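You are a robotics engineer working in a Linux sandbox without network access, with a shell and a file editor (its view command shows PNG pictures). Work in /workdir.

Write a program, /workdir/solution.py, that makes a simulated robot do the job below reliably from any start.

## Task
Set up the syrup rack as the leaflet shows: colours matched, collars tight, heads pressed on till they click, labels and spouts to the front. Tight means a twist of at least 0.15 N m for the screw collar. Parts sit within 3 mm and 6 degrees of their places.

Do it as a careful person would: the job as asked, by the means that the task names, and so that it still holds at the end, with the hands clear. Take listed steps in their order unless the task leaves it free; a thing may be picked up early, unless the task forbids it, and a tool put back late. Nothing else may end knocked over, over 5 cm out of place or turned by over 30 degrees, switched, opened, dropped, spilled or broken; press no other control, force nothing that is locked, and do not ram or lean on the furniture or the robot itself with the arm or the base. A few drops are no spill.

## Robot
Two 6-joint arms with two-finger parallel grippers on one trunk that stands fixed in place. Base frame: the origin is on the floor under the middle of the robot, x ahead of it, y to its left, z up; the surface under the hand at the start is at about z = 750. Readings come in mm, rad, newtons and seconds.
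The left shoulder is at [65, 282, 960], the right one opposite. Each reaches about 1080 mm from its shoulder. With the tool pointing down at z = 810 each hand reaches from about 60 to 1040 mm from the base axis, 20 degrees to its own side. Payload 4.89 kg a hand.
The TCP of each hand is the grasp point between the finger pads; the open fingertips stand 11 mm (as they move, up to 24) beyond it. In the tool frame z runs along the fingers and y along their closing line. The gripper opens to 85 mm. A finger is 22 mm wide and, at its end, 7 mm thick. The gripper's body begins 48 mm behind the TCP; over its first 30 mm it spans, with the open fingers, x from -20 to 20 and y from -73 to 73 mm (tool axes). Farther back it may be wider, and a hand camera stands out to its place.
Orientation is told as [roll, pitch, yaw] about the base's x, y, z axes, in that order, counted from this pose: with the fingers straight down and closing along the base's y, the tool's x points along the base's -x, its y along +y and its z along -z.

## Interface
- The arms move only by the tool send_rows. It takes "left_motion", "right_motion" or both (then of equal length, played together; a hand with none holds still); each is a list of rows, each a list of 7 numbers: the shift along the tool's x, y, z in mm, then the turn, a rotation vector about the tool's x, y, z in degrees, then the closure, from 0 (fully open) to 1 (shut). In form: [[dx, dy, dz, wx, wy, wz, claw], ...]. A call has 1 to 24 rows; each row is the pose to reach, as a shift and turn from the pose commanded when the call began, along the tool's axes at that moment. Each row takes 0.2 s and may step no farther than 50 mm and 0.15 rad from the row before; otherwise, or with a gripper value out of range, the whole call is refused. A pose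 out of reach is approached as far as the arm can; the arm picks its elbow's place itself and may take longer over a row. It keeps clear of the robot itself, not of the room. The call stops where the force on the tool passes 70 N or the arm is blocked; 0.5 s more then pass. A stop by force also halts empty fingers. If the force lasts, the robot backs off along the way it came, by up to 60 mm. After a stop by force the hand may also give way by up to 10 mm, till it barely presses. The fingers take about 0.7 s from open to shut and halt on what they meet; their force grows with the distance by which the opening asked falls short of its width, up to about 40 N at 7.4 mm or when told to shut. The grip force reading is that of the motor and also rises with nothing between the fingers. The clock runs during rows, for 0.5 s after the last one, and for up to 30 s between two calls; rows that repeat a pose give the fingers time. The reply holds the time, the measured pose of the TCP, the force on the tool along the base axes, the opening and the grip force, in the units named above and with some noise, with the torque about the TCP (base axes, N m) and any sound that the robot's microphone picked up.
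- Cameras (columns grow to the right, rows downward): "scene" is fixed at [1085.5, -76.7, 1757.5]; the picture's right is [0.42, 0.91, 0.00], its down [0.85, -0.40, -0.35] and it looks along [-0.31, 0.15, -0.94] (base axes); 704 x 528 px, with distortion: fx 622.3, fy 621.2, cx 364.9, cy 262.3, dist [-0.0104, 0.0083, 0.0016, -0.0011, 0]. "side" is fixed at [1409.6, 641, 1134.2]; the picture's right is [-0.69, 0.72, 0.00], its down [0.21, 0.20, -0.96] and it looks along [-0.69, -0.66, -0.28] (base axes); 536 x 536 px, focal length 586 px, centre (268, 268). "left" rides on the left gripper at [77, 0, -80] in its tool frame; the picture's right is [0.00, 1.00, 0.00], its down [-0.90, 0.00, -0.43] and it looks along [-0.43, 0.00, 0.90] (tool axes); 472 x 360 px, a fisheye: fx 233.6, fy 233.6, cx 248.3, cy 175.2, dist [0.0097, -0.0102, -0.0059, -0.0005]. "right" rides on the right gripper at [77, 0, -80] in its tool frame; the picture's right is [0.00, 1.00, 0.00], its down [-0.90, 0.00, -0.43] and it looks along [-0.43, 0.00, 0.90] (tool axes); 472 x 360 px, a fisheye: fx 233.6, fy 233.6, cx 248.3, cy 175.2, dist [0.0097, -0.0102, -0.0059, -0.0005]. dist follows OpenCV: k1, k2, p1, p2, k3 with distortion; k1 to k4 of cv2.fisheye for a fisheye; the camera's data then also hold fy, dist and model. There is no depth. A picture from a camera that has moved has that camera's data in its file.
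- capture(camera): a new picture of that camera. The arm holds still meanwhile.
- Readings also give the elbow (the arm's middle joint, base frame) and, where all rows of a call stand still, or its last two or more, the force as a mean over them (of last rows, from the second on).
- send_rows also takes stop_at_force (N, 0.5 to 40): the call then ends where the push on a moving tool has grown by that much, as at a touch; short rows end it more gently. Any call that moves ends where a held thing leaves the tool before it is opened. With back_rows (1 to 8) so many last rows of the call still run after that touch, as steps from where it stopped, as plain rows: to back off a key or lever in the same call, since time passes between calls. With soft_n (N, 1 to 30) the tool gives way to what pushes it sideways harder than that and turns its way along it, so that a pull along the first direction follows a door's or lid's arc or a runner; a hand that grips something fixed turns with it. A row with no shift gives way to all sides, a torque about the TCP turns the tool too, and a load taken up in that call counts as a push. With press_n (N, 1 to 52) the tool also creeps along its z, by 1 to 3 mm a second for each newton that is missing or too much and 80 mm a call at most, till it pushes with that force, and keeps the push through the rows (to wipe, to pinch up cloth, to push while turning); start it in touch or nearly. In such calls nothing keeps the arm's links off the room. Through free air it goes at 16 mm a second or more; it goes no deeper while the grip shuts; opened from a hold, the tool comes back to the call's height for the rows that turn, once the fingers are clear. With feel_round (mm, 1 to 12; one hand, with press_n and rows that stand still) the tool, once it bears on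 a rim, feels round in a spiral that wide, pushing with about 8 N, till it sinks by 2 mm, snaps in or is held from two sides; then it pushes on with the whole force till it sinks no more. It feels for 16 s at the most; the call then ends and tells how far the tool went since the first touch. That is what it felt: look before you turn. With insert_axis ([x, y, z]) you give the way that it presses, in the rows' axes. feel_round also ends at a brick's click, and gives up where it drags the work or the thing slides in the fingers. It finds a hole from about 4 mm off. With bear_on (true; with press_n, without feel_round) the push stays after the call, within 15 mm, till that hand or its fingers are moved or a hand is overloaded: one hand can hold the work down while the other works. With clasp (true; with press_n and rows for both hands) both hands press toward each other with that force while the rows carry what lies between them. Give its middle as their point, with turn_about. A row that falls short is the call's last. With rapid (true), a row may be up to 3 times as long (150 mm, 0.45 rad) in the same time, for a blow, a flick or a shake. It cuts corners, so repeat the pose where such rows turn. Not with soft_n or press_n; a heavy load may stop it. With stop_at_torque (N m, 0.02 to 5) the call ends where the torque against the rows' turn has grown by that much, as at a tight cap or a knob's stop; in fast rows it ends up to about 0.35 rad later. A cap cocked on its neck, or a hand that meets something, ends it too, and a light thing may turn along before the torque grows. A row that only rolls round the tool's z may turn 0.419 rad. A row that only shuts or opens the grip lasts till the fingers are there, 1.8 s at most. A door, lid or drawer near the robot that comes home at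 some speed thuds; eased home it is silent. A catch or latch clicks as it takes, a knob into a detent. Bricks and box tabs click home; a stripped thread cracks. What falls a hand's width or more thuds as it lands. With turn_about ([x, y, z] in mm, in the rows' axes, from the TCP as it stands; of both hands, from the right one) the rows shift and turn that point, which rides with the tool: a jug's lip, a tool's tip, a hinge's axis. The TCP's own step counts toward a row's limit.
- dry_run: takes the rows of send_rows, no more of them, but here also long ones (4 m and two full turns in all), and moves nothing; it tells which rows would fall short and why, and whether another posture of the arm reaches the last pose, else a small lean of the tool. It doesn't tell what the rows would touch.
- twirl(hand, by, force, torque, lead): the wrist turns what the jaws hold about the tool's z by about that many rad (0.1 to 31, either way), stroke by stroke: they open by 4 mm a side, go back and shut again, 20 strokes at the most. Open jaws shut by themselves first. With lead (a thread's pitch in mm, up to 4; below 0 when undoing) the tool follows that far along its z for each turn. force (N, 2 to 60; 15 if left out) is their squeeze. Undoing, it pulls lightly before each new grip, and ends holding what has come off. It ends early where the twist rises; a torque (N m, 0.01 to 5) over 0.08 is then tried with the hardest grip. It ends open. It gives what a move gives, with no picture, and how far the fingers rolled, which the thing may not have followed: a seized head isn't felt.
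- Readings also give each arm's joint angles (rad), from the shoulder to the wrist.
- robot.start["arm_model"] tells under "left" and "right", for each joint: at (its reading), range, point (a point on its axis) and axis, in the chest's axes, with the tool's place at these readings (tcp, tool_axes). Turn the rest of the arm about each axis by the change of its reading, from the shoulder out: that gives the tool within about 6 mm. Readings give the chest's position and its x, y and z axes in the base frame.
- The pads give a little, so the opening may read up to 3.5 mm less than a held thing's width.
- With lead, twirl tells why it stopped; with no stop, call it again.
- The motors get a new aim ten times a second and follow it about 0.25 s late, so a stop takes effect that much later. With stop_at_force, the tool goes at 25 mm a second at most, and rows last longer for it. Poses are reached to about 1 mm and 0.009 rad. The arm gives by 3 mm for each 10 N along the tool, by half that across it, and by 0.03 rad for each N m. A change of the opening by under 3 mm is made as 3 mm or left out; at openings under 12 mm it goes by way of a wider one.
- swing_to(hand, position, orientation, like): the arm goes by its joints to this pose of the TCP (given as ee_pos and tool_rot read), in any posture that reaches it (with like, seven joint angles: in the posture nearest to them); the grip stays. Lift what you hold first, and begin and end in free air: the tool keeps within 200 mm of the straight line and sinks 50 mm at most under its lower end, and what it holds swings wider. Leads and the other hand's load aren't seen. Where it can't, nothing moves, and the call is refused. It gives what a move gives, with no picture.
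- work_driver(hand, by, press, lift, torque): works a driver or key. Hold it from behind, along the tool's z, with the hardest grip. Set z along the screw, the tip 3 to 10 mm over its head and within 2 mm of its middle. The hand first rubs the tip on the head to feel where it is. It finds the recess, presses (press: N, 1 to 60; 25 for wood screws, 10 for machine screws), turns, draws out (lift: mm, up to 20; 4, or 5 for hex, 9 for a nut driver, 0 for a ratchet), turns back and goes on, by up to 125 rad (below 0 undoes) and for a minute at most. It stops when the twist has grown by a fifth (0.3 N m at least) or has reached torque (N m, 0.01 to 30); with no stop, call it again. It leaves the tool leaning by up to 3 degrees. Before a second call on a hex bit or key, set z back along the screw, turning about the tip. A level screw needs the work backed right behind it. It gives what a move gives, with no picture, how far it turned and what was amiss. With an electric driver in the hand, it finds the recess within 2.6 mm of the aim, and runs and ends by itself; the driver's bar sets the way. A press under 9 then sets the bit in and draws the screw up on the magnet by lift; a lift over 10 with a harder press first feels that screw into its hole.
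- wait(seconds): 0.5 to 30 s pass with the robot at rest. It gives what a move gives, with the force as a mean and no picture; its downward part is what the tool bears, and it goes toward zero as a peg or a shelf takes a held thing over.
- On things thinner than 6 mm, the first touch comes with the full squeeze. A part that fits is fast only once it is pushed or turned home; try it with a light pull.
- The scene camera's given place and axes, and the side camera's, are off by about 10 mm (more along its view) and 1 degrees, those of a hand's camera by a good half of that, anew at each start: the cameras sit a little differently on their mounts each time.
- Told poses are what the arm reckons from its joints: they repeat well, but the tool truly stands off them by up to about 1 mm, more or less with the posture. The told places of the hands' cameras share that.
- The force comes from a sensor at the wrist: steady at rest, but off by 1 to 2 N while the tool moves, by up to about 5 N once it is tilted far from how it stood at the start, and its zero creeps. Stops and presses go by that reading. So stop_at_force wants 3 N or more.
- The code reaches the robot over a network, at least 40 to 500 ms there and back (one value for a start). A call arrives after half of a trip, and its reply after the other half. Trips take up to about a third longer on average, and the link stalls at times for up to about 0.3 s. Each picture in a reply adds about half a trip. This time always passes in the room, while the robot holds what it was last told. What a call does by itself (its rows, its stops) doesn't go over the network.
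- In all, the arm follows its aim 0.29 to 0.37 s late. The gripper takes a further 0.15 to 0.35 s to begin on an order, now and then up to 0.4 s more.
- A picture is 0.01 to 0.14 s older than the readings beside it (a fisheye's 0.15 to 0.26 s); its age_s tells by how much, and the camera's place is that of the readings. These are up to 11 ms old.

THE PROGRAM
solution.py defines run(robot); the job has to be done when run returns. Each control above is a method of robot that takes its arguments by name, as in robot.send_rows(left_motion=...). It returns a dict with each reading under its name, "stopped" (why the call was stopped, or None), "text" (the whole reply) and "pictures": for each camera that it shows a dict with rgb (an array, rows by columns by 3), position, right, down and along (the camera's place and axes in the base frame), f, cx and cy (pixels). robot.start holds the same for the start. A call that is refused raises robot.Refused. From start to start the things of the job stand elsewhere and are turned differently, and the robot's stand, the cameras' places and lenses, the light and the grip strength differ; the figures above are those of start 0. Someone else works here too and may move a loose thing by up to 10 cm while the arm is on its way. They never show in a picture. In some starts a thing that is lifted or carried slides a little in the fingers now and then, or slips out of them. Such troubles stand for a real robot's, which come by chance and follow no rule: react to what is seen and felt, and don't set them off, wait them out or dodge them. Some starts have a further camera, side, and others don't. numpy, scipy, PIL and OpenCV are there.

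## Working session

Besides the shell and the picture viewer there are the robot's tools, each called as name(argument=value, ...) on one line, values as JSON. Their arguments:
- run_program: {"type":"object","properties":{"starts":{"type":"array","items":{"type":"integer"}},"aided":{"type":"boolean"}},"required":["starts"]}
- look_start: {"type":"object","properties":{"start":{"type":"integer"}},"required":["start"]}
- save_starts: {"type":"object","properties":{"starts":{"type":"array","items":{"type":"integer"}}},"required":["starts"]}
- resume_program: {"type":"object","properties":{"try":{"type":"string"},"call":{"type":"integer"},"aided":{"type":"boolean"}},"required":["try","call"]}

Start 0 reads:
time_s: 0.0
left_ee_pos: [659.2, 309.2, 1071.9]
left_tool_rot: [0.0, 0.0, -0.002]
left_wrist_force: [0.0, 0.0, 0.0]
left_wrist_torque: [0.0, 0.0, 0.0]
left_gripper_width: 85.2
left_grasp_force: 0.1
left_joint angles: [-0.04, 0.253, 0.0, 1.464, 1.719, 1.571, -0.04]
left_elbow: [167.0, 416.9, 1371.0]
right_ee_pos: [577.0, -234.0, 1059.5]
right_tool_rot: [0.0, 0.0, 0.0]
right_wrist_force: [0.0, 0.0, 0.0]
right_wrist_torque: [0.0, 0.0, 0.0]
right_gripper_width: 85.2
right_grasp_force: 0.0
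right_joint angles: [0.099, 0.117, 0.0, 1.662, 1.778, 1.571, 0.099]
right_elbow: [107.9, -408.1, 1382.1]
chest position: [-0.1, 0.0, 960.0]
chest axes: [[1.0, -0.0002, 0.0], [0.0002, 1.0, 0.0], [0.0, 0.0, 1.0]]
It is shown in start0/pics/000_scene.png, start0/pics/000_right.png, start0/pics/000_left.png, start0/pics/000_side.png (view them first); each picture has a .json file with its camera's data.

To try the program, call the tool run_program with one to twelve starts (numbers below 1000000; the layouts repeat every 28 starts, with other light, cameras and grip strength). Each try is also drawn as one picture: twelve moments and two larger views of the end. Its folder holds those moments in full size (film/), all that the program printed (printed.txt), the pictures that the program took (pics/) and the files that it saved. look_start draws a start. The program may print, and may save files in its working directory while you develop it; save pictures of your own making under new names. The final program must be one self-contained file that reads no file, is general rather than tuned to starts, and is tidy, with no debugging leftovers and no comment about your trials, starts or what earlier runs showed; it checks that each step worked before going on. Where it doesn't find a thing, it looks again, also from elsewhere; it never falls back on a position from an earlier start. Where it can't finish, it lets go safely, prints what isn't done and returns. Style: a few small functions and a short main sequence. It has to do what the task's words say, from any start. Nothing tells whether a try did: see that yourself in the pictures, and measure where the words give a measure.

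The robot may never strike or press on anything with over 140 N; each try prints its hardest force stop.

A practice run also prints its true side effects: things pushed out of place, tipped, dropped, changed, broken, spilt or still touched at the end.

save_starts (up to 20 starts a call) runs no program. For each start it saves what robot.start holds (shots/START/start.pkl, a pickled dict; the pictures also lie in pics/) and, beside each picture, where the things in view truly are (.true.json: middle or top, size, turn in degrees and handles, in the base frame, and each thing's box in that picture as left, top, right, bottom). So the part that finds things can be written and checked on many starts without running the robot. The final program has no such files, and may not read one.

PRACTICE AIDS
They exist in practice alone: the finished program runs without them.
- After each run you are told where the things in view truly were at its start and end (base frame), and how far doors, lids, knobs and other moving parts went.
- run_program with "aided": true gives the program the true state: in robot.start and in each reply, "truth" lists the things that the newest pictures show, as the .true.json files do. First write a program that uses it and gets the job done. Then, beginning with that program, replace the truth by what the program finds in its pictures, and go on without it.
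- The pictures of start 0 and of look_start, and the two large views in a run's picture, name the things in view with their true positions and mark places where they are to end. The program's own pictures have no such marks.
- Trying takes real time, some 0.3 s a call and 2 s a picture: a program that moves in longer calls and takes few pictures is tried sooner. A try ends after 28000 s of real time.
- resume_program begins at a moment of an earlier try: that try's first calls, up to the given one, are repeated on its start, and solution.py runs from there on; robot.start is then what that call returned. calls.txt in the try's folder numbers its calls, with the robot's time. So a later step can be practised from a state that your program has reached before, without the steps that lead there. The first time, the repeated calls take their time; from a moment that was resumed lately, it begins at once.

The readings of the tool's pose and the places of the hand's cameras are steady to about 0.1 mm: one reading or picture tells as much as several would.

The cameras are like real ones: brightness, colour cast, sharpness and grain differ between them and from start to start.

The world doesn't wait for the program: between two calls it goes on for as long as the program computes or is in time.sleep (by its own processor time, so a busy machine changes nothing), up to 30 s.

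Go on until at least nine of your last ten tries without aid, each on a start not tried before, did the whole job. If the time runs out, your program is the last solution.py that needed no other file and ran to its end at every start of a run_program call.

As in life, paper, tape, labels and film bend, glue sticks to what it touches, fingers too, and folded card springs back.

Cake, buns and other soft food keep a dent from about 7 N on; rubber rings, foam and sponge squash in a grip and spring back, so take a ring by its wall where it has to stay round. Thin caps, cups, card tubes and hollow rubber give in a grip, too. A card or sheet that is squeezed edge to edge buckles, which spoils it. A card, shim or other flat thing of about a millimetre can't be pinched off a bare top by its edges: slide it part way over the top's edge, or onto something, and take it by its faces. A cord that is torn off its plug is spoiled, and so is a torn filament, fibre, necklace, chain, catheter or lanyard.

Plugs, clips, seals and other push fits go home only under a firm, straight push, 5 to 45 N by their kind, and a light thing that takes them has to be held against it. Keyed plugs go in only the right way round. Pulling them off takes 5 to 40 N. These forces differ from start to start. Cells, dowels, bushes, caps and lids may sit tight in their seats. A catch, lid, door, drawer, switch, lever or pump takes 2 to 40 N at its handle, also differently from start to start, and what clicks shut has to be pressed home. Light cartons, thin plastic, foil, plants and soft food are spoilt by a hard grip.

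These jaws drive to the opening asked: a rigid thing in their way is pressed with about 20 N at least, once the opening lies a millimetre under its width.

```bash
cd /workdir; ls -laR . | head -50; for f in start0/pics/*.json; do echo $f; cat $f; echo; done; nproc; free -g; python3 -V; pip list 2>/dev/null
```

```text
.:
total 16
drwxr-xr-x  4 agent agent 4096 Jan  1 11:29 .
drwxr-xr-x 22 root  root  4096 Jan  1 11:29 ..
drwxr-xr-x  2 agent agent 4096 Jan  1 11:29 pics
drwxr-xr-x  3 agent agent 4096 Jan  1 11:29 start0

./pics:
total 8
drwxr-xr-x 2 agent agent 4096 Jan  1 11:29 .
drwxr-xr-x 4 agent agent 4096 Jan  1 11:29 ..

./start0:
total 12
drwxr-xr-x 3 agent agent 4096 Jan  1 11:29 .
drwxr-xr-x 4 agent agent 4096 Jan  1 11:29 ..
drwxr-xr-x 2 agent agent 4096 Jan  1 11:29 pics

./start0/pics:
total 1524
drwxr-xr-x 2 agent agent   4096 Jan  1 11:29 .
drwxr-xr-x 3 agent agent   4096 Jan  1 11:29 ..
-rw-r--r-- 1 agent agent    273 Jan  1  1970 000_left.json
-rw-r--r-- 1 agent agent 265483 Jan  1  1970 000_left.png
-rw-r--r-- 1 agent agent    266 Jan  1  1970 000_right.json
-rw-r--r-- 1 agent agent 268865 Jan  1  1970 000_right.png
-rw-r--r-- 1 agent agent    274 Jan  1  1970 000_scene.json
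-rw-r--r-- 1 agent agent 594609 Jan  1  1970 000_scene.png
-rw-r--r-- 1 agent agent    197 Jan  1  1970 000_side.json
-rw-r--r-- 1 agent agent 397757 Jan  1  1970 000_side.png
start0/pics/000_left.json
{"position": [581.9, 310.0, 1151.1], "right": [0.0005, 1.0, -0.0007], "down": [0.9028, -0.0002, 0.4302], "along": [0.4302, -0.0008, -0.9028], "f": 233.6, "cx": 248.3, "cy": 175.2, "fy": 233.6, "dist": [0.0097, -0.0102, -0.0059, -0.0005], "model": "fisheye", "age_s": 0.178}
start0/pics/000_right.json
{"position": [499.7, -234.0, 1139.8], "right": [-0.0, 1.0, -0.0006], "down": [0.9028, 0.0003, 0.43], "along": [0.43, -0.0005, -0.9028], "f": 233.6, "cx": 248.3, "cy": 175.2, "fy": 233.6, "dist": [0.0097, -0.0102, -0.0059, -0.0005], "model": "fisheye", "age_s": 0.17}
start0/pics/000_scene.json
{"position": [1085.5, -76.7, 1757.5], "right": [0.4242, 0.9056, 0.0], "down": [0.8498, -0.398, -0.3456], "along": [-0.3129, 0.1466, -0.9384], "f": 622.3, "cx": 364.9, "cy": 262.3, "fy": 621.2, "dist": [-0.0104, 0.0083, 0.0016, -0.0011, 0], "model": "radial", "age_s": 0.115}
start0/pics/000_side.json
{"position": [1409.6, 641.0, 1134.2], "right": [-0.6935, 0.7205, 0.0], "down": [0.2052, 0.1975, -0.9586], "along": [-0.6906, -0.6648, -0.2848], "f": 585.9, "cx": 268.0, "cy": 268.0, "age_s": 0.129}
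2
               total        used        free      shared  buff/cache   available
Mem:               3           0           3           0           0           3
Swap:              0           0           0
Python 3.13.15
```

View /workdir/start0/pics/000_scene.png

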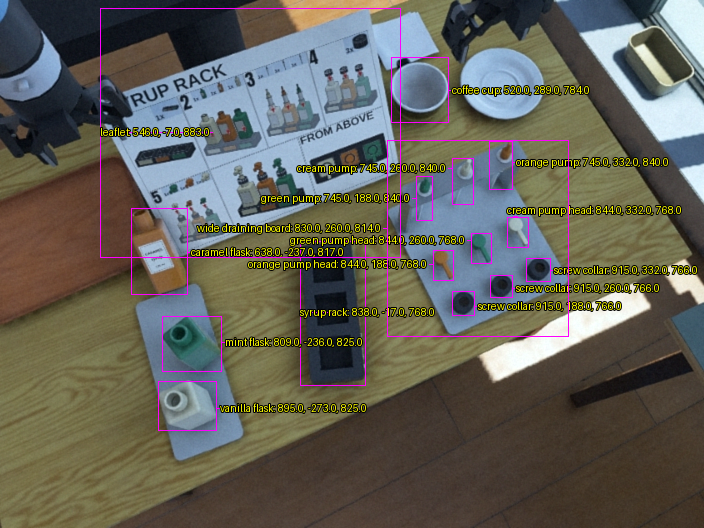

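View /workdir/start0/pics/000_right.png

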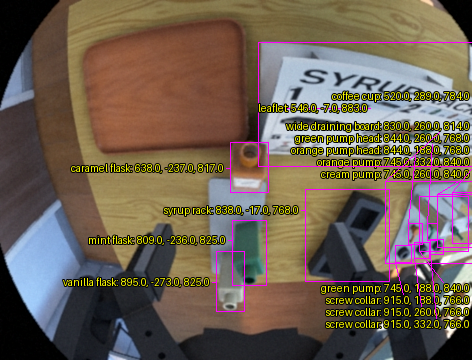

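View /workdir/start0/pics/000_left.png

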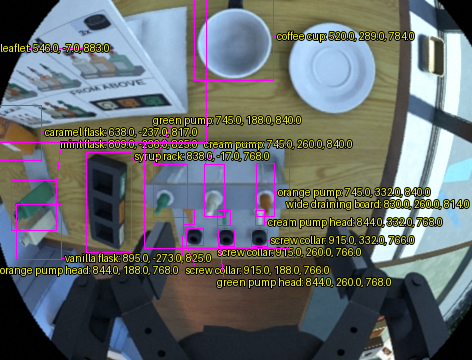

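View /workdir/start0/pics/000_side.png

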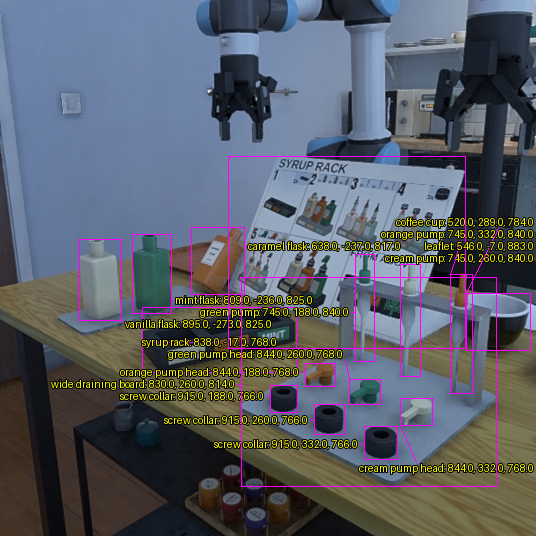

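save_starts(starts=[0,1,2,3,4,5,6,7,8,9,10,11,12,13])

```text
shots/0: start.pkl, pics/000_scene.true.json, pics/000_right.true.json, pics/000_left.true.json, pics/000_side.true.json
shots/1: start.pkl, pics/000_scene.true.json, pics/000_right.true.json, pics/000_left.true.json, pics/000_side.true.json
shots/2: start.pkl, pics/000_scene.true.json, pics/000_right.true.json, pics/000_left.true.json, pics/000_side.true.json
shots/3: start.pkl, pics/000_scene.true.json, pics/000_right.true.json, pics/000_left.true.json, pics/000_side.true.json
shots/4: start.pkl, pics/000_scene.true.json, pics/000_right.true.json, pics/000_left.true.json, pics/000_side.true.json
shots/5: start.pkl, pics/000_scene.true.json, pics/000_right.true.json, pics/000_left.true.json, pics/000_side.true.json
shots/6: start.pkl, pics/000_scene.true.json, pics/000_right.true.json, pics/000_left.true.json, pics/000_side.true.json
shots/7: start.pkl, pics/000_scene.true.json, pics/000_right.true.json, pics/000_left.true.json, pics/000_side.true.json
shots/8: start.pkl, pics/000_scene.true.json, pics/000_right.true.json, pics/000_left.true.json, pics/000_side.true.json
shots/9: start.pkl, pics/000_scene.true.json, pics/000_right.true.json, pics/000_left.true.json, pics/000_side.true.json
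shots/10: start.pkl, pics/000_scene.true.json, pics/000_right.true.json, pics/000_left.true.json, pics/000_side.true.json
shots/11: start.pkl, pics/000_scene.true.json, pics/000_right.true.json, pics/000_left.true.json, pics/000_side.true.json
shots/12: start.pkl, pics/000_scene.true.json, pics/000_right.true.json, pics/000_left.true.json, pics/000_side.true.json
shots/13: start.pkl, pics/000_scene.true.json, pics/000_right.true.json, pics/000_left.true.json, pics/000_side.true.json
```

```bash
cd /workdir; ls -R shots | head -60; python3 -c "
import numpy, scipy, cv2, PIL; print(numpy.__version__, scipy.__version__, cv2.__version__, PIL.__version__)"; python3 -c "import matplotlib; print(matplotlib.__version__)"
```

```text
shots:
0
1
10
11
12
13
2
3
4
5
6
7
8
9

shots/0:
pics
start.pkl

shots/0/pics:
000_left.json
000_left.png
000_left.true.json
000_right.json
000_right.png
000_right.true.json
000_scene.json
000_scene.png
000_scene.true.json
000_side.json
000_side.png
000_side.true.json

shots/1:
pics
start.pkl

shots/1/pics:
000_left.json
000_left.png
000_left.true.json
000_right.json
000_right.png
000_right.true.json
000_scene.json
000_scene.png
000_scene.true.json
000_side.json
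000_side.png
000_side.true.json

shots/10:
pics
start.pkl

shots/10/pics:
000_left.json
000_left.png
000_left.true.json
2.3.5 1.16.1 4.12.0 12.3.0Traceback (most recent call last):
  File "<string>", line 1, in <module>
    import matplotlib; print(matplotlib.__version__)
    ^^^^^^^^^^^^^^^^^
ModuleNotFoundError: No module named 'matplotlib'
```

save_starts(starts=[14,15,16,17,18,19,20,21,22,23,24,25,26,27])

```text
shots/14: start.pkl, pics/000_scene.true.json, pics/000_right.true.json, pics/000_left.true.json, pics/000_side.true.json
shots/15: start.pkl, pics/000_scene.true.json, pics/000_right.true.json, pics/000_left.true.json, pics/000_side.true.json
shots/16: start.pkl, pics/000_scene.true.json, pics/000_right.true.json, pics/000_left.true.json, pics/000_side.true.json
shots/17: start.pkl, pics/000_scene.true.json, pics/000_right.true.json, pics/000_left.true.json, pics/000_side.true.json
shots/18: start.pkl, pics/000_scene.true.json, pics/000_right.true.json, pics/000_left.true.json, pics/000_side.true.json
shots/19: start.pkl, pics/000_scene.true.json, pics/000_right.true.json, pics/000_left.true.json, pics/000_side.true.json
shots/20: start.pkl, pics/000_scene.true.json, pics/000_right.true.json, pics/000_left.true.json, pics/000_side.true.json
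shots/21: start.pkl, pics/000_scene.true.json, pics/000_right.true.json, pics/000_left.true.json, pics/000_side.true.json
shots/22: start.pkl, pics/000_scene.true.json, pics/000_right.true.json, pics/000_left.true.json, pics/000_side.true.json
shots/23: start.pkl, pics/000_scene.true.json, pics/000_right.true.json, pics/000_left.true.json, pics/000_side.true.json
shots/24: start.pkl, pics/000_scene.true.json, pics/000_right.true.json, pics/000_left.true.json, pics/000_side.true.json
shots/25: start.pkl, pics/000_scene.true.json, pics/000_right.true.json, pics/000_left.true.json, pics/000_side.true.json
shots/26: start.pkl, pics/000_scene.true.json, pics/000_right.true.json, pics/000_left.true.json, pics/000_side.true.json
shots/27: start.pkl, pics/000_scene.true.json, pics/000_right.true.json, pics/000_left.true.json, pics/000_side.true.json
```

```bash
cd /workdir; cat shots/0/pics/000_scene.true.json; echo; python3 -c "
import pickle
s=pickle.load(open('shots/0/start.pkl','rb'))
for k,v in s.items():
    if k=='pictures':
        for c,p in v.items(): print(c,{a:(b if a!='rgb' else b.shape) for a,b in p.items()})
    else: print(k,':',v)
"
```

```text
{"time_s": 0.0, "things": [{"name": "syrup rack", "centre": [838.0, -17.0, 768.0], "size": [230.0, 86.0, 36.0], "yaw": 161.0, "tilt": 0, "foot_top_z": [750.0, 786.0], "box": [300, 241, 365, 385]}, {"name": "vanilla flask", "centre": [895.0, -273.0, 825.0], "size": [50.0, 50.0, 138.0], "yaw": 0.0, "tilt": 0, "foot_top_z": [756.0, 894.0], "box": [158, 381, 216, 430]}, {"name": "cream pump", "centre": [745.0, 260.0, 840.0], "size": [26.0, 26.0, 160.0], "yaw": 90.0, "tilt": 0, "foot_top_z": [760.0, 920.0], "box": [452, 158, 473, 204]}, {"name": "caramel flask", "centre": [638.0, -237.0, 817.0], "size": [50.0, 50.0, 138.0],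 "yaw": 85.0, "tilt": 41, "foot_top_z": [748.0, 885.0], "box": [131, 208, 187, 294]}, {"name": "orange pump", "centre": [745.0, 332.0, 840.0], "size": [26.0, 26.0, 160.0], "yaw": 90.0, "tilt": 0, "foot_top_z": [760.0, 920.0], "box": [489, 141, 512, 189]}, {"name": "mint flask", "centre": [809.0, -236.0, 825.0], "size": [50.0, 50.0, 138.0], "yaw": 16.0, "tilt": 0, "foot_top_z": [756.0, 894.0], "box": [162, 316, 221, 371]}, {"name": "green pump", "centre": [745.0, 188.0, 840.0], "size": [26.0, 26.0, 160.0], "yaw": 90.0, "tilt": 0, "foot_top_z": [760.0, 920.0], "box": [416, 176, 432, 220]}, {"name": "screw collar", "centre": [915.0, 188.0, 766.0], "size": [35.0, 35.0, 20.0], "yaw": 90.0, "tilt": 0, "foot_top_z": [756.0, 776.0], "box": [452, 291, 474, 315]}, {"name": "cream pump head", "centre": [844.0, 332.0, 768.0], "size": [25.0, 53.0, 25.0], "yaw": 90.0, "tilt": 0, "foot_top_z": [756.0, 781.0], "box": [507, 217, 528, 247]}, {"name": "screw collar", "centre": [915.0, 260.0, 766.0], "size": [35.0, 35.0, 20.0], "yaw": 90.0, "tilt": 0, "foot_top_z": [756.0, 776.0], "box": [490, 275, 512, 297]}, {"name": "orange pump head", "centre": [844.0, 188.0, 768.0], "size": [25.0, 53.0, 25.0], "yaw": 90.0, "tilt": 0, "foot_top_z": [756.0, 781.0], "box": [433, 250, 453, 280]}, {"name": "screw collar", "centre": [915.0, 332.0, 766.0], "size": [35.0, 35.0, 20.0], "yaw": 90.0, "tilt": 0, "foot_top_z": [756.0, 776.0], "box": [526, 258, 550, 281]}, {"name": "green pump head", "centre": [844.0, 260.0, 768.0], "size": [25.0, 53.0, 25.0], "yaw": 90.0, "tilt": 0, "foot_top_z": [756.0, 781.0], "box": [471, 233, 491, 263]}, {"name": "coffee cup", "centre": [520.0, 289.0, 784.0], "size": [133.0, 104.0, 69.0], "yaw": 178.0, "tilt": 0, "foot_top_z": [750.0, 819.0], "box": [391, 57, 448, 122]}, {"name":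 "leaflet", "centre": [546.0, -7.0, 883.0], "size": [420.0, 193.0, 265.0], "yaw": 89.0, "tilt": 0, "foot_top_z": [750.0, 1015.0], "box": [100, 8, 400, 257]}, {"name": "wide draining board", "centre": [830.0, 260.0, 814.0], "size": [230.0, 250.0, 128.0], "yaw": 90.0, "tilt": 0, "foot_top_z": [750.0, 878.0], "box": [387, 140, 568, 336]}]}
stopped : None
text : time_s: 0.0
left_ee_pos: [659.2, 309.2, 1071.9]
left_tool_rot: [0.0, 0.0, -0.002]
left_wrist_force: [0.0, 0.0, 0.0]
left_wrist_torque: [0.0, 0.0, 0.0]
left_gripper_width: 85.2
left_grasp_force: 0.1
left_joint angles: [-0.04, 0.253, 0.0, 1.464, 1.719, 1.571, -0.04]
left_elbow: [167.0, 416.9, 1371.0]
right_ee_pos: [577.0, -234.0, 1059.5]
right_tool_rot: [0.0, 0.0, 0.0]
right_wrist_force: [0.0, 0.0, 0.0]
right_wrist_torque: [0.0, 0.0, 0.0]
right_gripper_width: 85.2
right_grasp_force: 0.0
right_joint angles: [0.099, 0.117, 0.0, 1.662, 1.778, 1.571, 0.099]
right_elbow: [107.9, -408.1, 1382.1]
chest position: [-0.1, 0.0, 960.0]
chest axes: [[1.0, -0.0002, 0.0], [0.0002, 1.0, 0.0], [0.0, 0.0, 1.0]]
time_s : 0.0
left_ee_pos : [659.2, 309.2, 1071.9]
left_tool_rot : [0.0, 0.0, -0.002]
left_wrist_force : [0.0, 0.0, 0.0]
left_wrist_torque : [0.0, 0.0, 0.0]
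left_gripper_width : 85.2
left_grasp_force : 0.1
left_joint angles : [-0.04, 0.253, 0.0, 1.464, 1.719, 1.571, -0.04]
left_elbow : [167.0, 416.9, 1371.0]
right_ee_pos : [577.0, -234.0, 1059.5]
right_tool_rot : [0.0, 0.0, 0.0]
right_wrist_force : [0.0, 0.0, 0.0]
right_wrist_torque : [0.0, 0.0, 0.0]
right_gripper_width : 85.2
right_grasp_force : 0.0
right_joint angles : [0.099, 0.117, 0.0, 1.662, 1.778, 1.571, 0.099]
right_elbow : [107.9, -408.1, 1382.1]
chest position : [-0.1, 0.0, 960.0]
chest axes : [[1.0, -0.0002, 0.0], [0.0002, 1.0, 0.0], [0.0, 0.0, 1.0]]
scene {'position': array([1085.5,  -76.7, 1757.5]), 'right': array([0.4242, 0.9056, 0.    ]), 'down': array([ 0.8498, -0.398 , -0.3456]), 'along': array([-0.3129,  0.1466, -0.9384]), 'f': 622.3, 'cx': 364.9, 'cy': 262.3, 'fy': 621.2, 'dist': array([-0.0104,  0.0083,  0.0016, -0.0011,  0.    ]), 'model': 'radial', 'age_s': 0.115, 'rgb': (528, 704, 3)}
right {'position': array([ 499.7, -234. , 1139.8]), 'right': array([-0.e+00,  1.e+00, -6.e-04]), 'down': array([9.028e-01, 3.000e-04, 4.300e-01]), 'along': array([ 4.300e-01, -5.000e-04, -9.028e-01]), 'f': 233.6, 'cx': 248.3, 'cy': 175.2, 'fy': 233.6, 'dist': array([ 0.0097, -0.0102, -0.0059, -0.0005]), 'model': 'fisheye', 'age_s': 0.17, 'rgb': (360, 472, 3)}
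left {'position': array([ 581.9,  310. , 1151.1]), 'right': array([ 5.e-04,  1.e+00, -7.e-04]), 'down': array([ 9.028e-01, -2.000e-04,  4.302e-01]), 'along': array([ 4.302e-01, -8.000e-04, -9.028e-01]), 'f': 233.6, 'cx': 248.3, 'cy': 175.2, 'fy': 233.6, 'dist': array([ 0.0097, -0.0102, -0.0059, -0.0005]), 'model': 'fisheye', 'age_s': 0.178, 'rgb': (360, 472, 3)}
side {'position': array([1409.6,  641. , 1134.2]), 'right': array([-0.6935,  0.7205,  0.    ]), 'down': array([ 0.2052,  0.1975, -0.9586]), 'along': array([-0.6906, -0.6648, -0.2848]), 'f': 585.9, 'cx': 268.0, 'cy': 268.0, 'age_s': 0.129, 'rgb': (536, 536, 3)}
arm_model : {'left': {'at': [-0.03944, 0.25377, 0.0, 1.46433, 1.71845, 1.57027, -0.04049], 'range': [[-2.96706, 2.96706], [-1.65806, 1.95477], [0.0, 0.0], [0.03491, 2.86234], [-1.15192, 4.76475], [-2.96706, 2.96706], [-3.05433, 3.05433]], 'point': [[60.0, 420.0, 0.0], [65.4, 282.1, 0.0], [65.4, 282.1, 0.0], [166.9, 417.2, 411.4], [554.4, 432.5, 353.8], [559.4, 305.6, 353.8], [659.3, 309.5, 253.8]], 'axis': [[0.0, 0.0, -1.0], [-0.0394, 0.9992, 0.0], [0.0, 0.0, 0.0], [-0.0394, 0.9992, 0.0], [0.0394, -0.9992, 0.0], [0.9992, 0.0394, 0.0003], [-0.0003, 0.0005, 1.0]], 'slides': [False, False, False, False, False, False, False], 'tcp': [659.4, 309.4, 111.8], 'tool_axes': [[-1.0, 0.0011, -0.0003], [0.0011, 1.0, -0.0005], [0.0003, -0.0005, -1.0]]}, 'right': {'at': [0.09931, 0.11624, 0.0, 1.66138, 1.77762, 1.57097, 0.10001], 'range': [[-2.96706, 2.96706], [-1.65806, 1.95477], [0.0, 0.0], [0.03491, 2.86234], [-1.15192, 4.76475], [-2.96706, 2.96706], [-3.05433, 3.05433]], 'point': [[60.0, -420.0, 0.0], [46.3, -282.7, 0.0], [46.3, -282.7, 0.0], [108.4, -408.1, 422.1], [490.1, -370.1, 341.6], [477.5, -243.7, 341.6], [577.0, -233.8, 241.6]], 'axis': [[0.0, 0.0, 1.0], [-0.0992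, 0.9951, 0.0], [0.0, 0.0, 0.0], [-0.0992, 0.9951, 0.0], [0.0992, -0.9951, 0.0], [-0.9951, -0.0992, 0.0], [0.0, -0.0001, -1.0]], 'slides': [False, False, False, False, False, False, False], 'tcp': [577.0, -233.8, 99.6], 'tool_axes': [[-1.0, 0.0006, 0.0], [0.0006, 1.0, -0.0001], [0.0, -0.0001, -1.0]]}}
```

```bash
cd /workdir; mkdir -p dev view; cat > dev/mont.py <<'E'
import sys,cv2,numpy as np,pickle,os
def mont(ims,cols,scale=1,labels=None):
    h=max(i.shape[0] for i in ims);w=max(i.shape[1] for i in ims)
    rows=(len(ims)+cols-1)//cols
    M=np.zeros((rows*h,cols*w,3),np.uint8)
    for k,i in enumerate(ims):
        i=i.copy()
        if labels: cv2.putText(i,str(labels[k]),(5,20),0,0.7,(0,255,255),2)
        M[k//cols*h:k//cols*h+i.shape[0],k%cols*w:k%cols*w+i.shape[1]]=i
    if scale!=1: M=cv2.resize(M,None,fx=scale,fy=scale,interpolation=cv2.INTER_CUBIC if scale>1 else cv2.INTER_AREA)
    return M
E
python3 - <<'E'
import sys; sys.path.insert(0,'dev')
from mont import *
S=[pickle.load(open(f'shots/{i}/start.pkl','rb')) for i in range(28)]
print([('side' in s['pictures']) for s in S])
for b in range(0,28,6):
    ids=list(range(b,min(28,b+6)))
    cv2.imwrite(f'view/scene_{b}.png',mont([S[i]['pictures']['scene']['rgb'][...,::-1] for i in ids],3,1,ids))
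cv2.imwrite('view/s0.png',cv2.resize(S[0]['pictures']['scene']['rgb'][...,::-1],None,fx=2.5,fy=2.5,interpolation=cv2.INTER_CUBIC))
cv2.imwrite('view/s0side.png',cv2.resize(S[0]['pictures']['side']['rgb'][...,::-1],None,fx=2.8,fy=2.8,interpolation=cv2.INTER_CUBIC))
E
```

```text
[True, True, True, True, True, True, True, True, True, True, True, True, True, True, True, True, True, True, True, True, True, True, True, True, True, True, True, True]
```

View /workdir/view/s0.png

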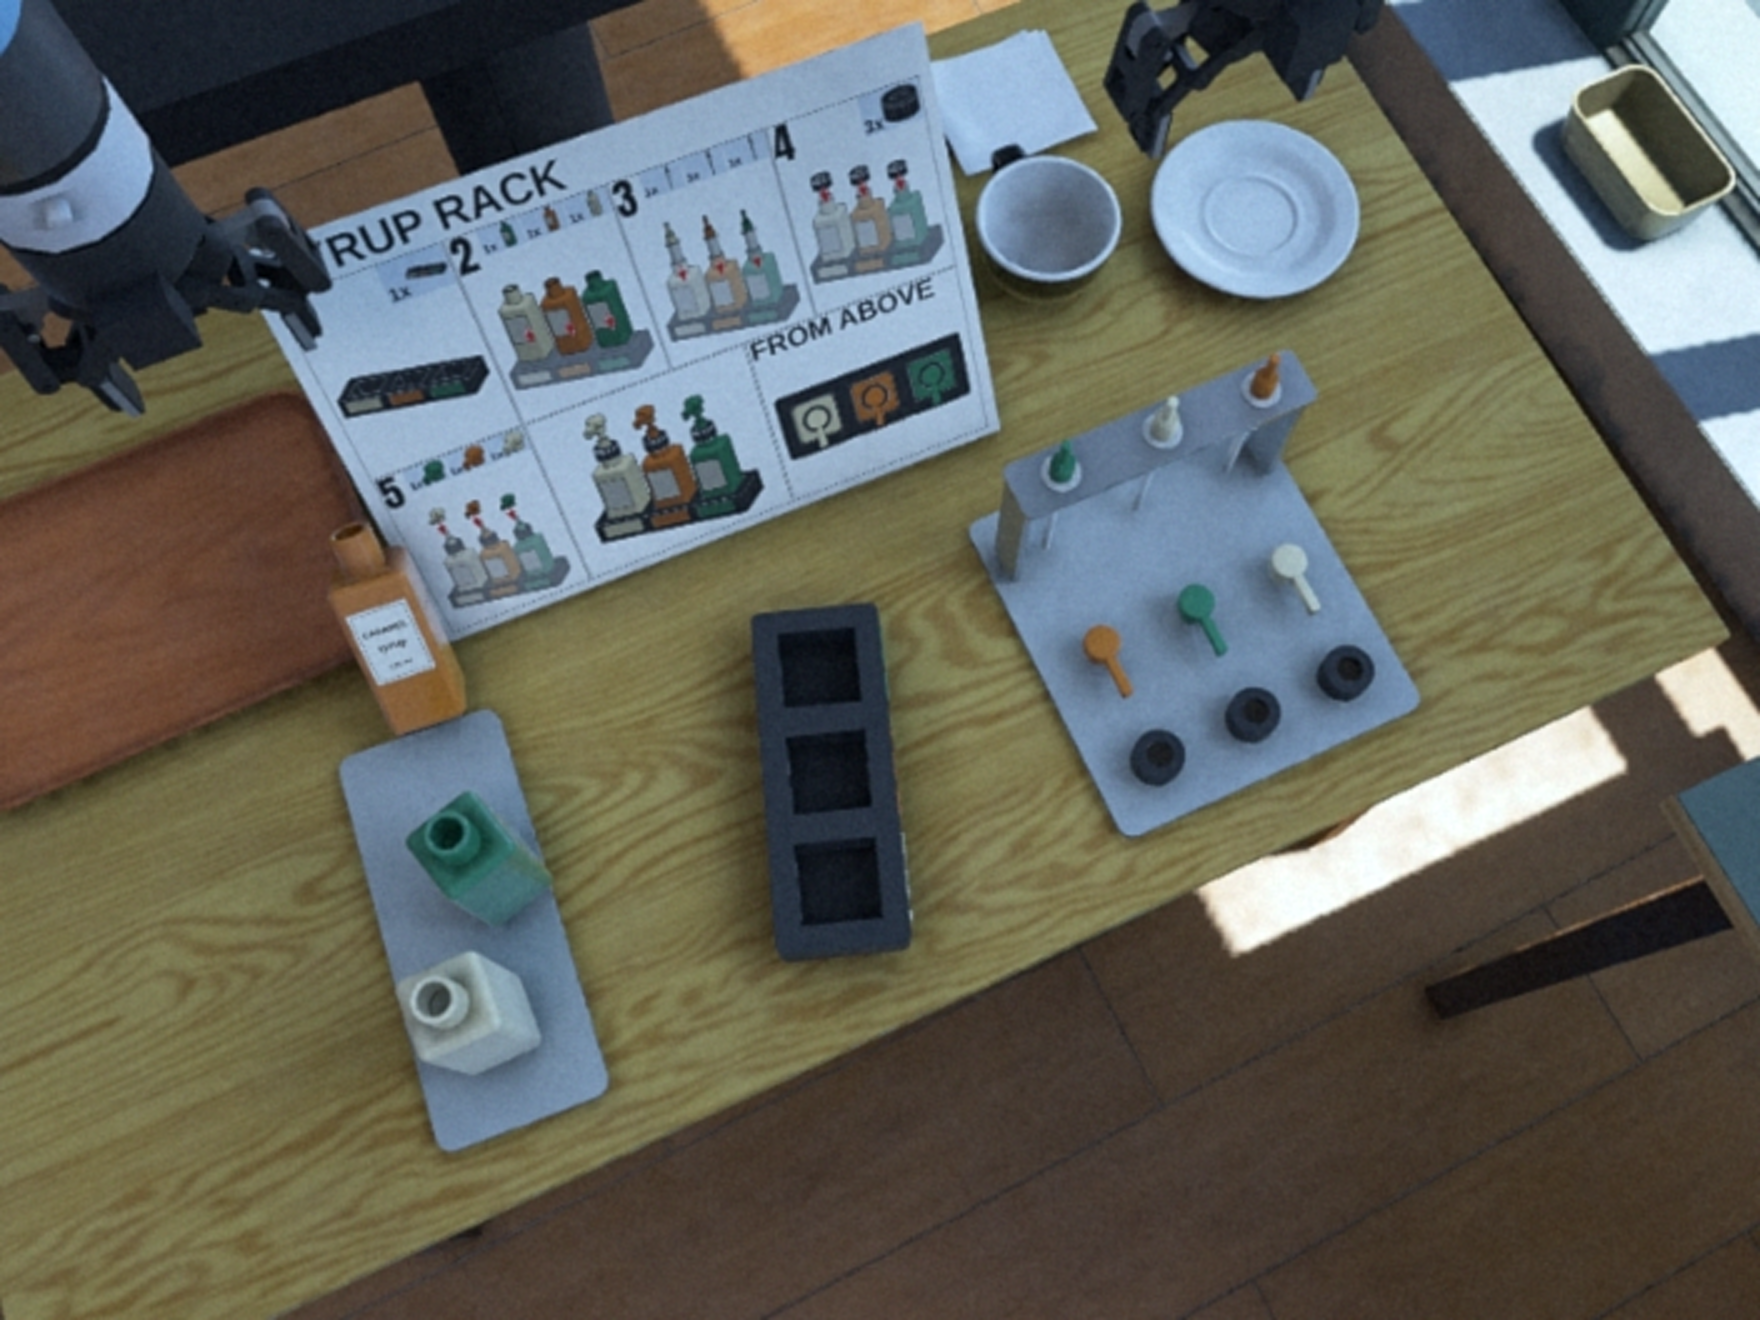

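View /workdir/view/s0side.png

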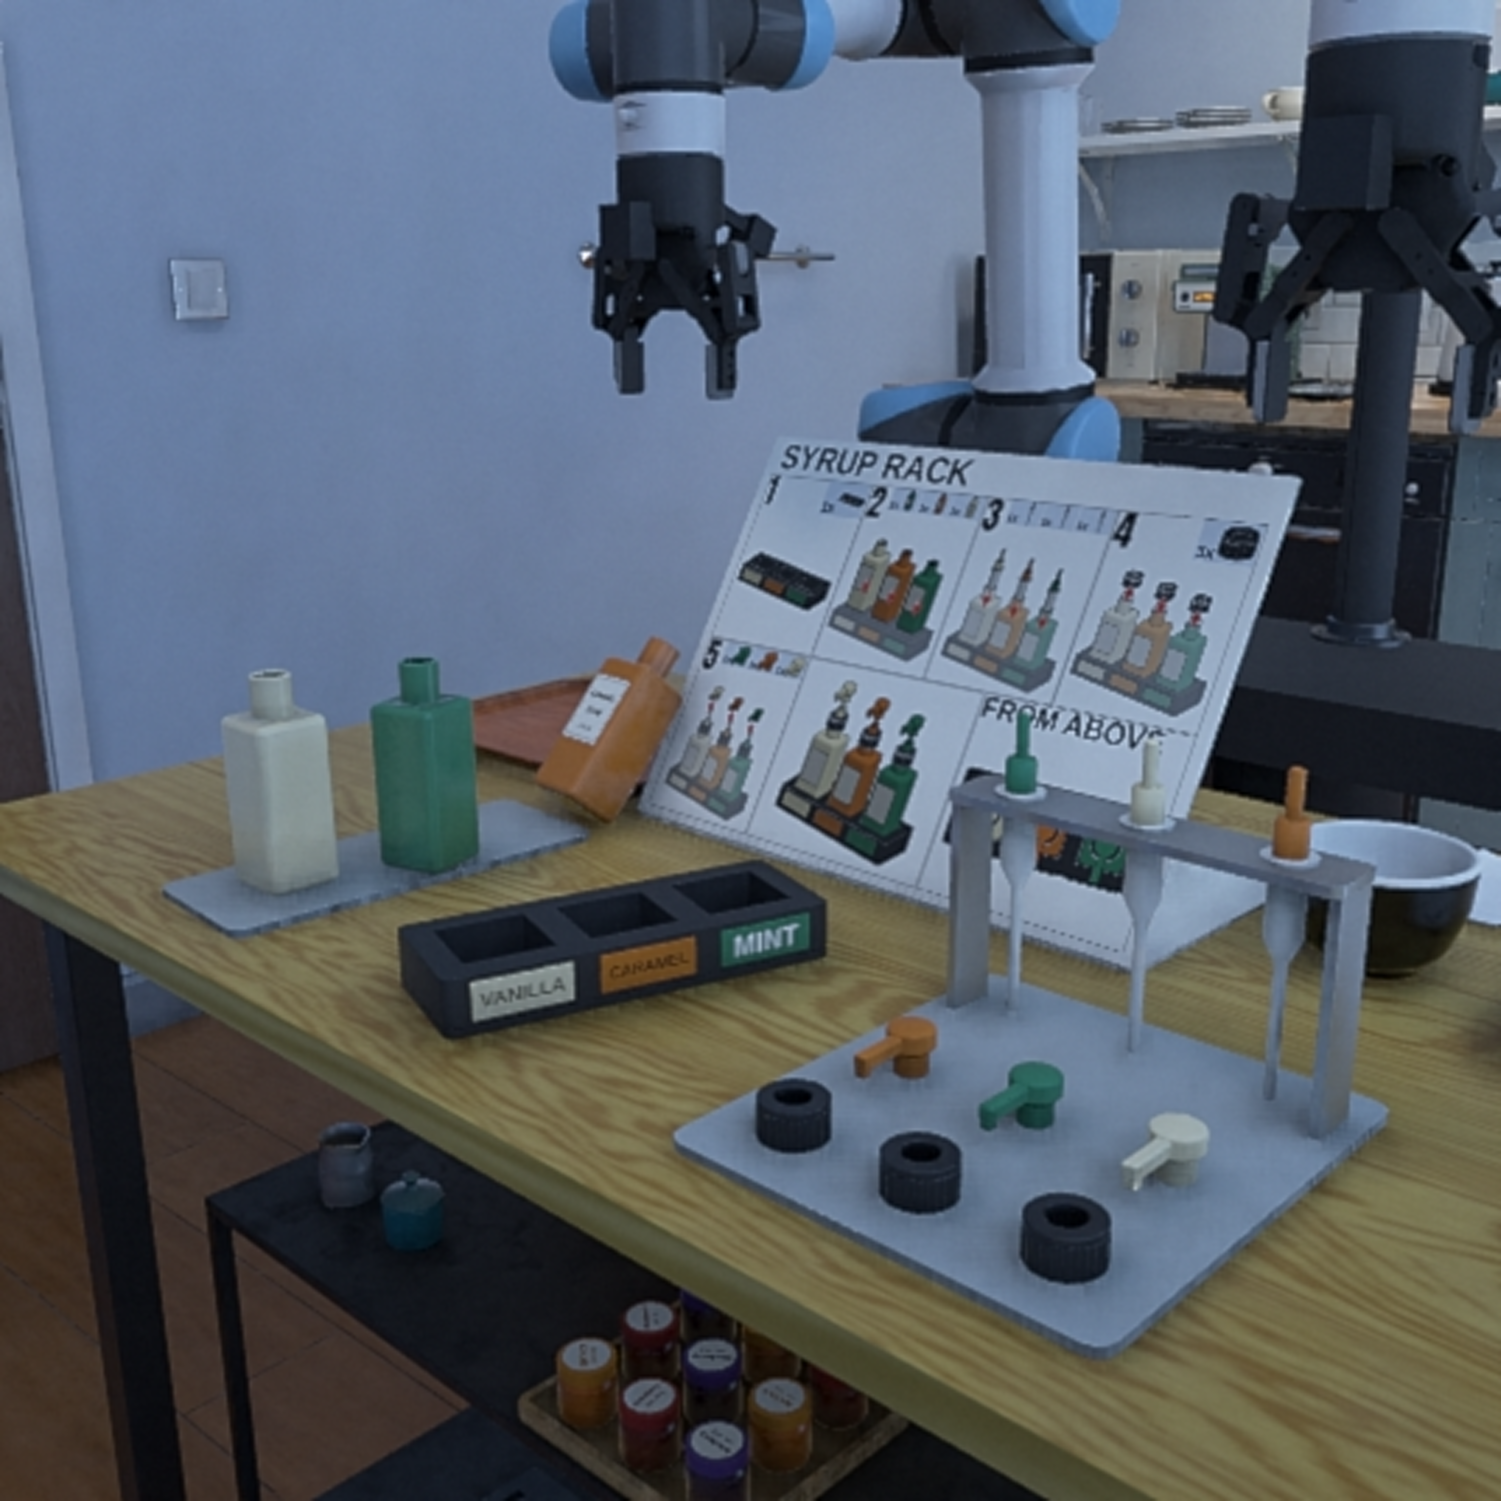

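View /workdir/view/scene_0.png

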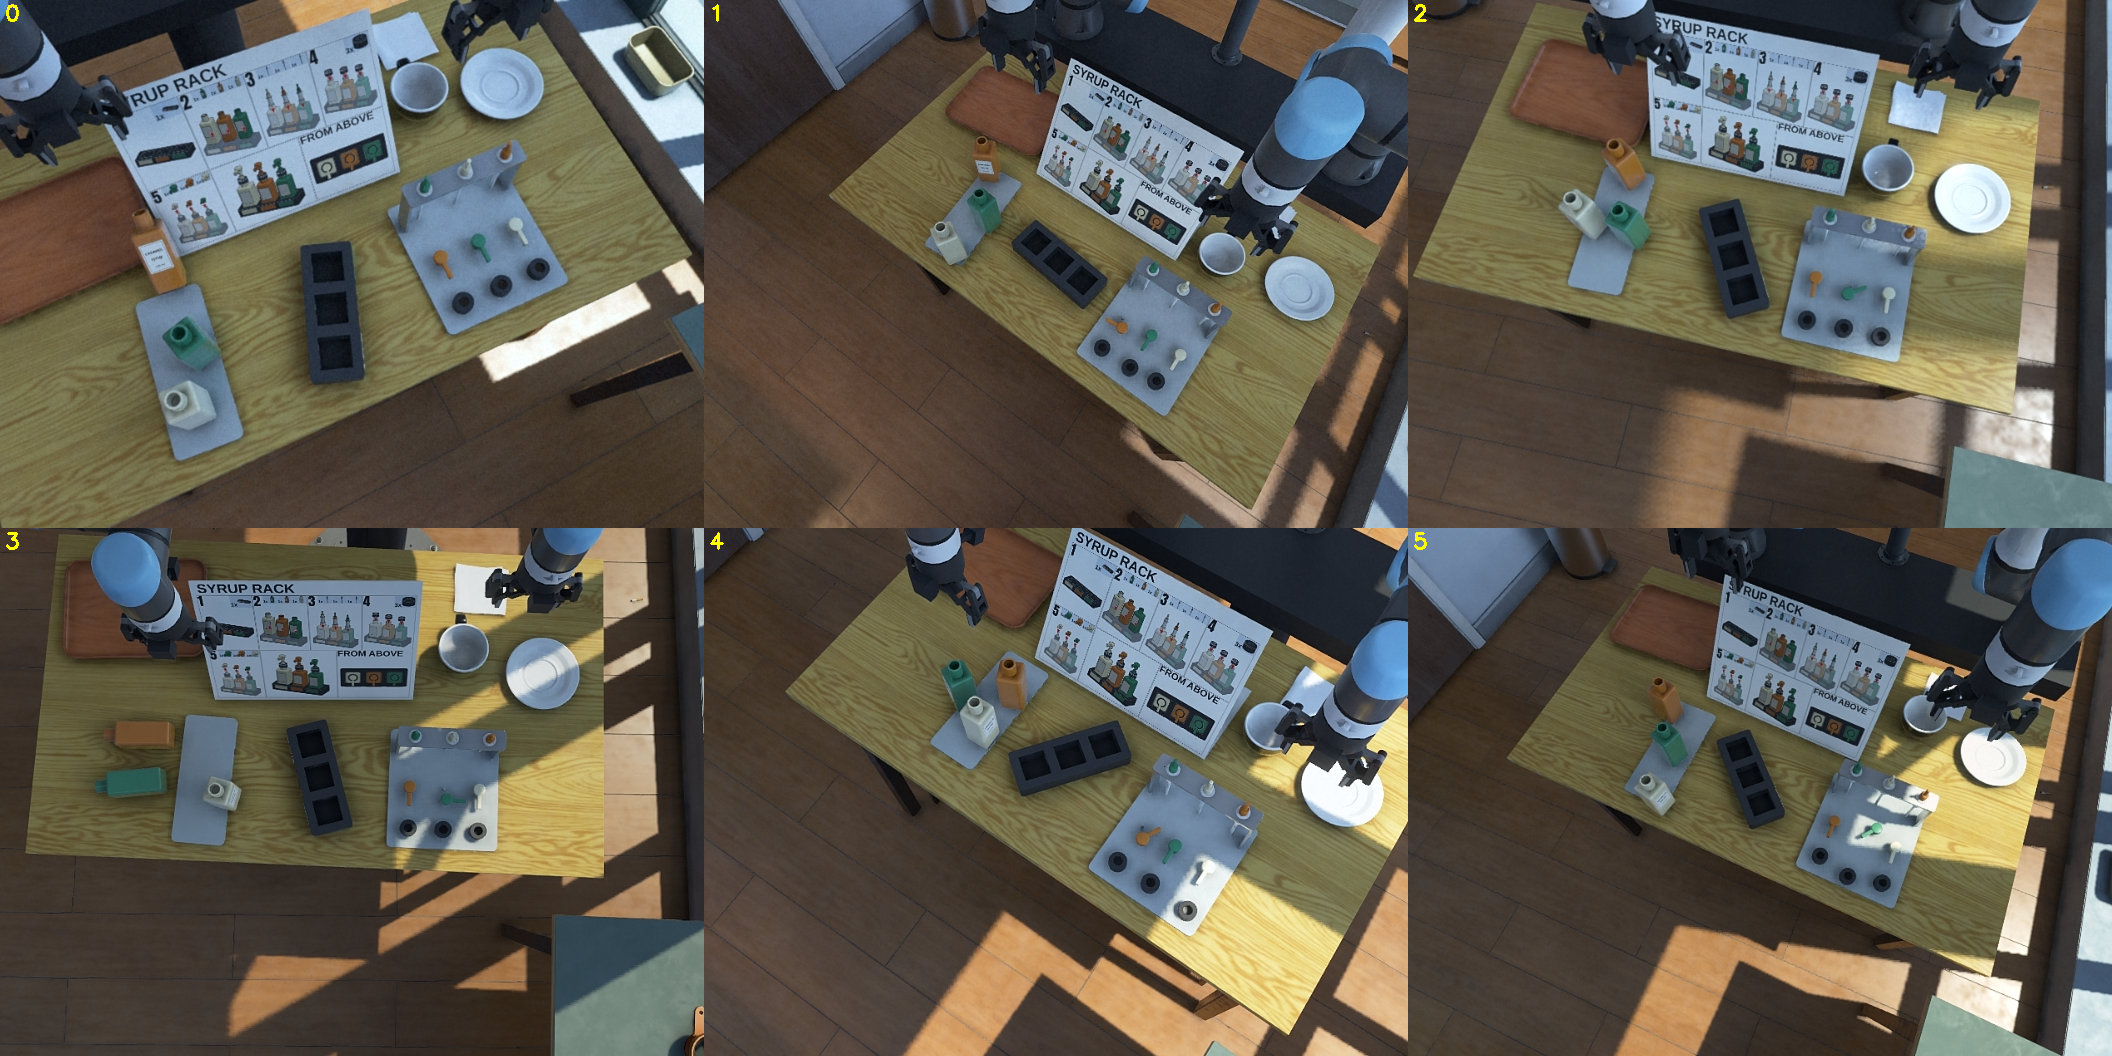

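```bash
cd /workdir; cat > dev/truth.py <<'E'
import json,glob
def truth(i):
    out={}
    for c in ['scene','side','left','right']:
        try: T=json.load(open(f'/workdir/shots/{i}/pics/000_{c}.true.json'))['things']
        except FileNotFoundError: continue
        for t in T: out.setdefault((t['name'],tuple(t['centre'])),t)
    return list(out.values())
E
python3 - <<'E'
import sys,pickle; sys.path.insert(0,'dev')
from truth import *
for i in range(28):
    T=truth(i); s=pickle.load(open(f'shots/{i}/start.pkl','rb'))
    f=lambda n:' '.join('%d,%d,%d/%d%s'%(*t['centre'],t['yaw'],' TILT%d'%t['tilt'] if t['tilt'] else '') for t in T if t['name']==n)
    print(i,'rack',f('syrup rack'),'| V',f('vanilla flask'),'C',f('caramel flask'),'M',f('mint flask'),'| board',f('wide draining board'),'| leaf',f('leaflet'),'|',len(T), [t['name'] for t in T if not any(k in t['name'] for k in ['flask','pump','collar','rack','leaflet','wide draining'])])
E
```

```text
0 rack 838,-17,768/161 | V 895,-273,825/0 C 638,-237,817/85 TILT41 M 809,-236,825/16 | board 830,260,814/90 | leaf 546,-7,883/89 | 16 ['coffee cup']
1 rack 711,-7,768/-96 | V 833,-225,825/63 C 610,-302,825/121 M 721,-214,825/-95 | board 730,260,814/90 | leaf 440,0,883/90 | 16 ['coffee cup']
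2 rack 725,120,768/-151 | V 718,-178,825/66 C 596,-136,825/58 M 721,-88,825/-16 | board  | leaf 440,100,883/90 | 16 ['coffee cup', 'saucer']
3 rack 769,-99,768/17 | V 817,-289,825/167 C 696,-479,775/-88 TILT90 M 798,-487,775/98 TILT90 | board  | leaf 503,-125,883/93 | 16 ['coffee cup', 'saucer']
4 rack 692,-108,768/-37 | V 745,-285,825/-178 C 642,-283,825/25 M 703,-366,825/64 | board 730,160,814/90 | leaf  | 16 ['narrow draining board', 'coffee cup']
5 rack 710,-82,768/-134 | V 848,-245,825/168 C 629,-342,825/-99 M 728,-276,825/-17 | board 730,210,814/90 | leaf 455,-72,883/88 | 16 ['coffee cup']
6 rack 707,-122,768/-130 | V 857,-376,825/-78 C 626,-394,825/81 M 731,-377,825/101 | board  | leaf 451,-113,883/87 | 16 ['narrow draining board', 'coffee cup']
7 rack 791,74,768/90 | V 894,-174,825/54 C 675,-193,825/-90 M 729,-286,775/69 TILT90 | board 780,360,814/90 | leaf  | 16 ['coffee cup', 'saucer']
8 rack 713,135,768/-171 | V 782,-199,825/-51 C 771,-106,825/-105 M 586,-182,825/-89 | board  | leaf 440,100,883/90 | 16 ['narrow draining board', 'saucer']
9 rack 699,42,768/-115 | V 779,-213,825/56 C 633,-239,825/65 M 720,-133,825/-157 | board 730,310,814/90 | leaf 440,50,883/90 | 16 ['coffee cup']
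10 rack 850,93,768/37 | V 923,-77,823/141 TILT10 C 959,-187,825/-99 M 827,-287,775/-177 TILT90 | board  | leaf 571,99,883/88 | 16 ['coffee cup', 'cloth napkin']
11 rack 728,-5,768/88 | V 814,-247,825/93 C 736,-318,824/125 TILT13 M 651,-116,775/-152 TILT90 | board 730,260,814/90 | leaf 453,-15,883/89 | 16 ['coffee cup']
12 rack 716,62,768/174 | V 592,-323,775/-125 TILT90 C 711,-148,825/-142 M 746,-333,775/95 TILT90 | board  | leaf  | 16 ['narrow draining board', 'coffee cup', 'saucer']
13 rack 746,8,768/163 | V 854,-238,825/76 C 622,-276,825/-131 M 741,-278,825/29 | board 730,260,814/90 | leaf 462,-22,883/94 | 16 ['coffee cup']
14 rack 719,36,768/-9 | V 709,-56,788/-96 TILT77 C 532,-178,818/176 TILT37 M 673,-329,775/69 TILT90 | board 730,310,814/90 | leaf 440,50,883/90 | 16 ['coffee cup']
15 rack 700,-23,768/-7 | V 688,-104,797/-97 TILT68 C 623,-274,825/69 M 718,-273,825/-156 | board  | leaf 440,0,883/90 | 16 ['coffee cup', 'saucer']
16 rack 734,-29,768/-141 | V 850,-297,825/103 C 611,-297,825/-151 M 716,-264,825/115 | board 730,260,814/90 | leaf 454,-29,883/91 | 16 ['coffee cup']
17 rack 778,-39,768/-166 | V 854,-260,825/-142 C 686,-243,825/-54 M 767,-237,825/-1 | board  | leaf 490,-50,883/90 | 16 ['coffee cup', 'saucer']
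18 rack 713,69,768/-178 | V 753,-283,825/85 C 594,-263,825/66 M 725,-200,825/9 | board 730,260,814/90 | leaf 440,0,883/90 | 16 ['coffee cup']
19 rack 721,-2,768/-47 | V 808,-230,825/87 C 665,-304,825/48 M 788,-156,785/128 TILT90 | board 730,260,814/90 | leaf 447,-19,883/89 | 16 ['coffee cup']
20 rack 723,-64,768/129 | V 707,-260,825/13 C 607,-272,825/95 M 697,-336,825/-115 | board 730,210,814/90 | leaf  | 16 ['narrow draining board', 'coffee cup']
21 rack 727,-102,768/73 | V 899,-345,825/-172 C 718,-310,825/132 M 801,-478,775/-5 TILT90 | board  | leaf 515,-119,883/89 | 16 ['coffee cup', 'saucer']
22 rack 783,89,768/107 | V 922,-157,825/-92 C 678,-278,775/91 TILT90 M 771,-41,808/-25 TILT62 | board  | leaf 540,100,883/90 | 16 ['coffee cup', 'saucer']
23 rack 785,-12,768/-161 | V 959,-439,775/-84 TILT90 C 729,-143,787/104 TILT79 M 879,-341,825/-165 | board  | leaf 540,-50,883/90 | 16 ['coffee cup', 'saucer']
24 rack 731,-18,768/-166 | V 663,-333,825/73 C 678,-228,825/-143 M 746,-311,825/77 | board  | leaf 490,-50,883/90 | 16 ['coffee cup', 'saucer']
25 rack 725,-63,768/-86 | V 847,-309,825/170 C 620,-149,775/-161 TILT90 M 769,-344,825/175 | board 730,210,814/90 | leaf 481,-85,883/88 | 16 ['coffee cup']
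26 rack 799,-11,768/82 | V 826,-286,825/17 C 630,-96,775/7 TILT90 M 779,-204,825/36 | board  | leaf 497,-39,883/90 | 16 ['coffee cup', 'saucer']
27 rack 694,0,768/-58 | V 788,-241,825/62 C 528,-320,785/-54 TILT82 M 672,-191,825/-76 | board  | leaf 440,0,883/90 | 16 ['coffee cup', 'narrow draining board']
```

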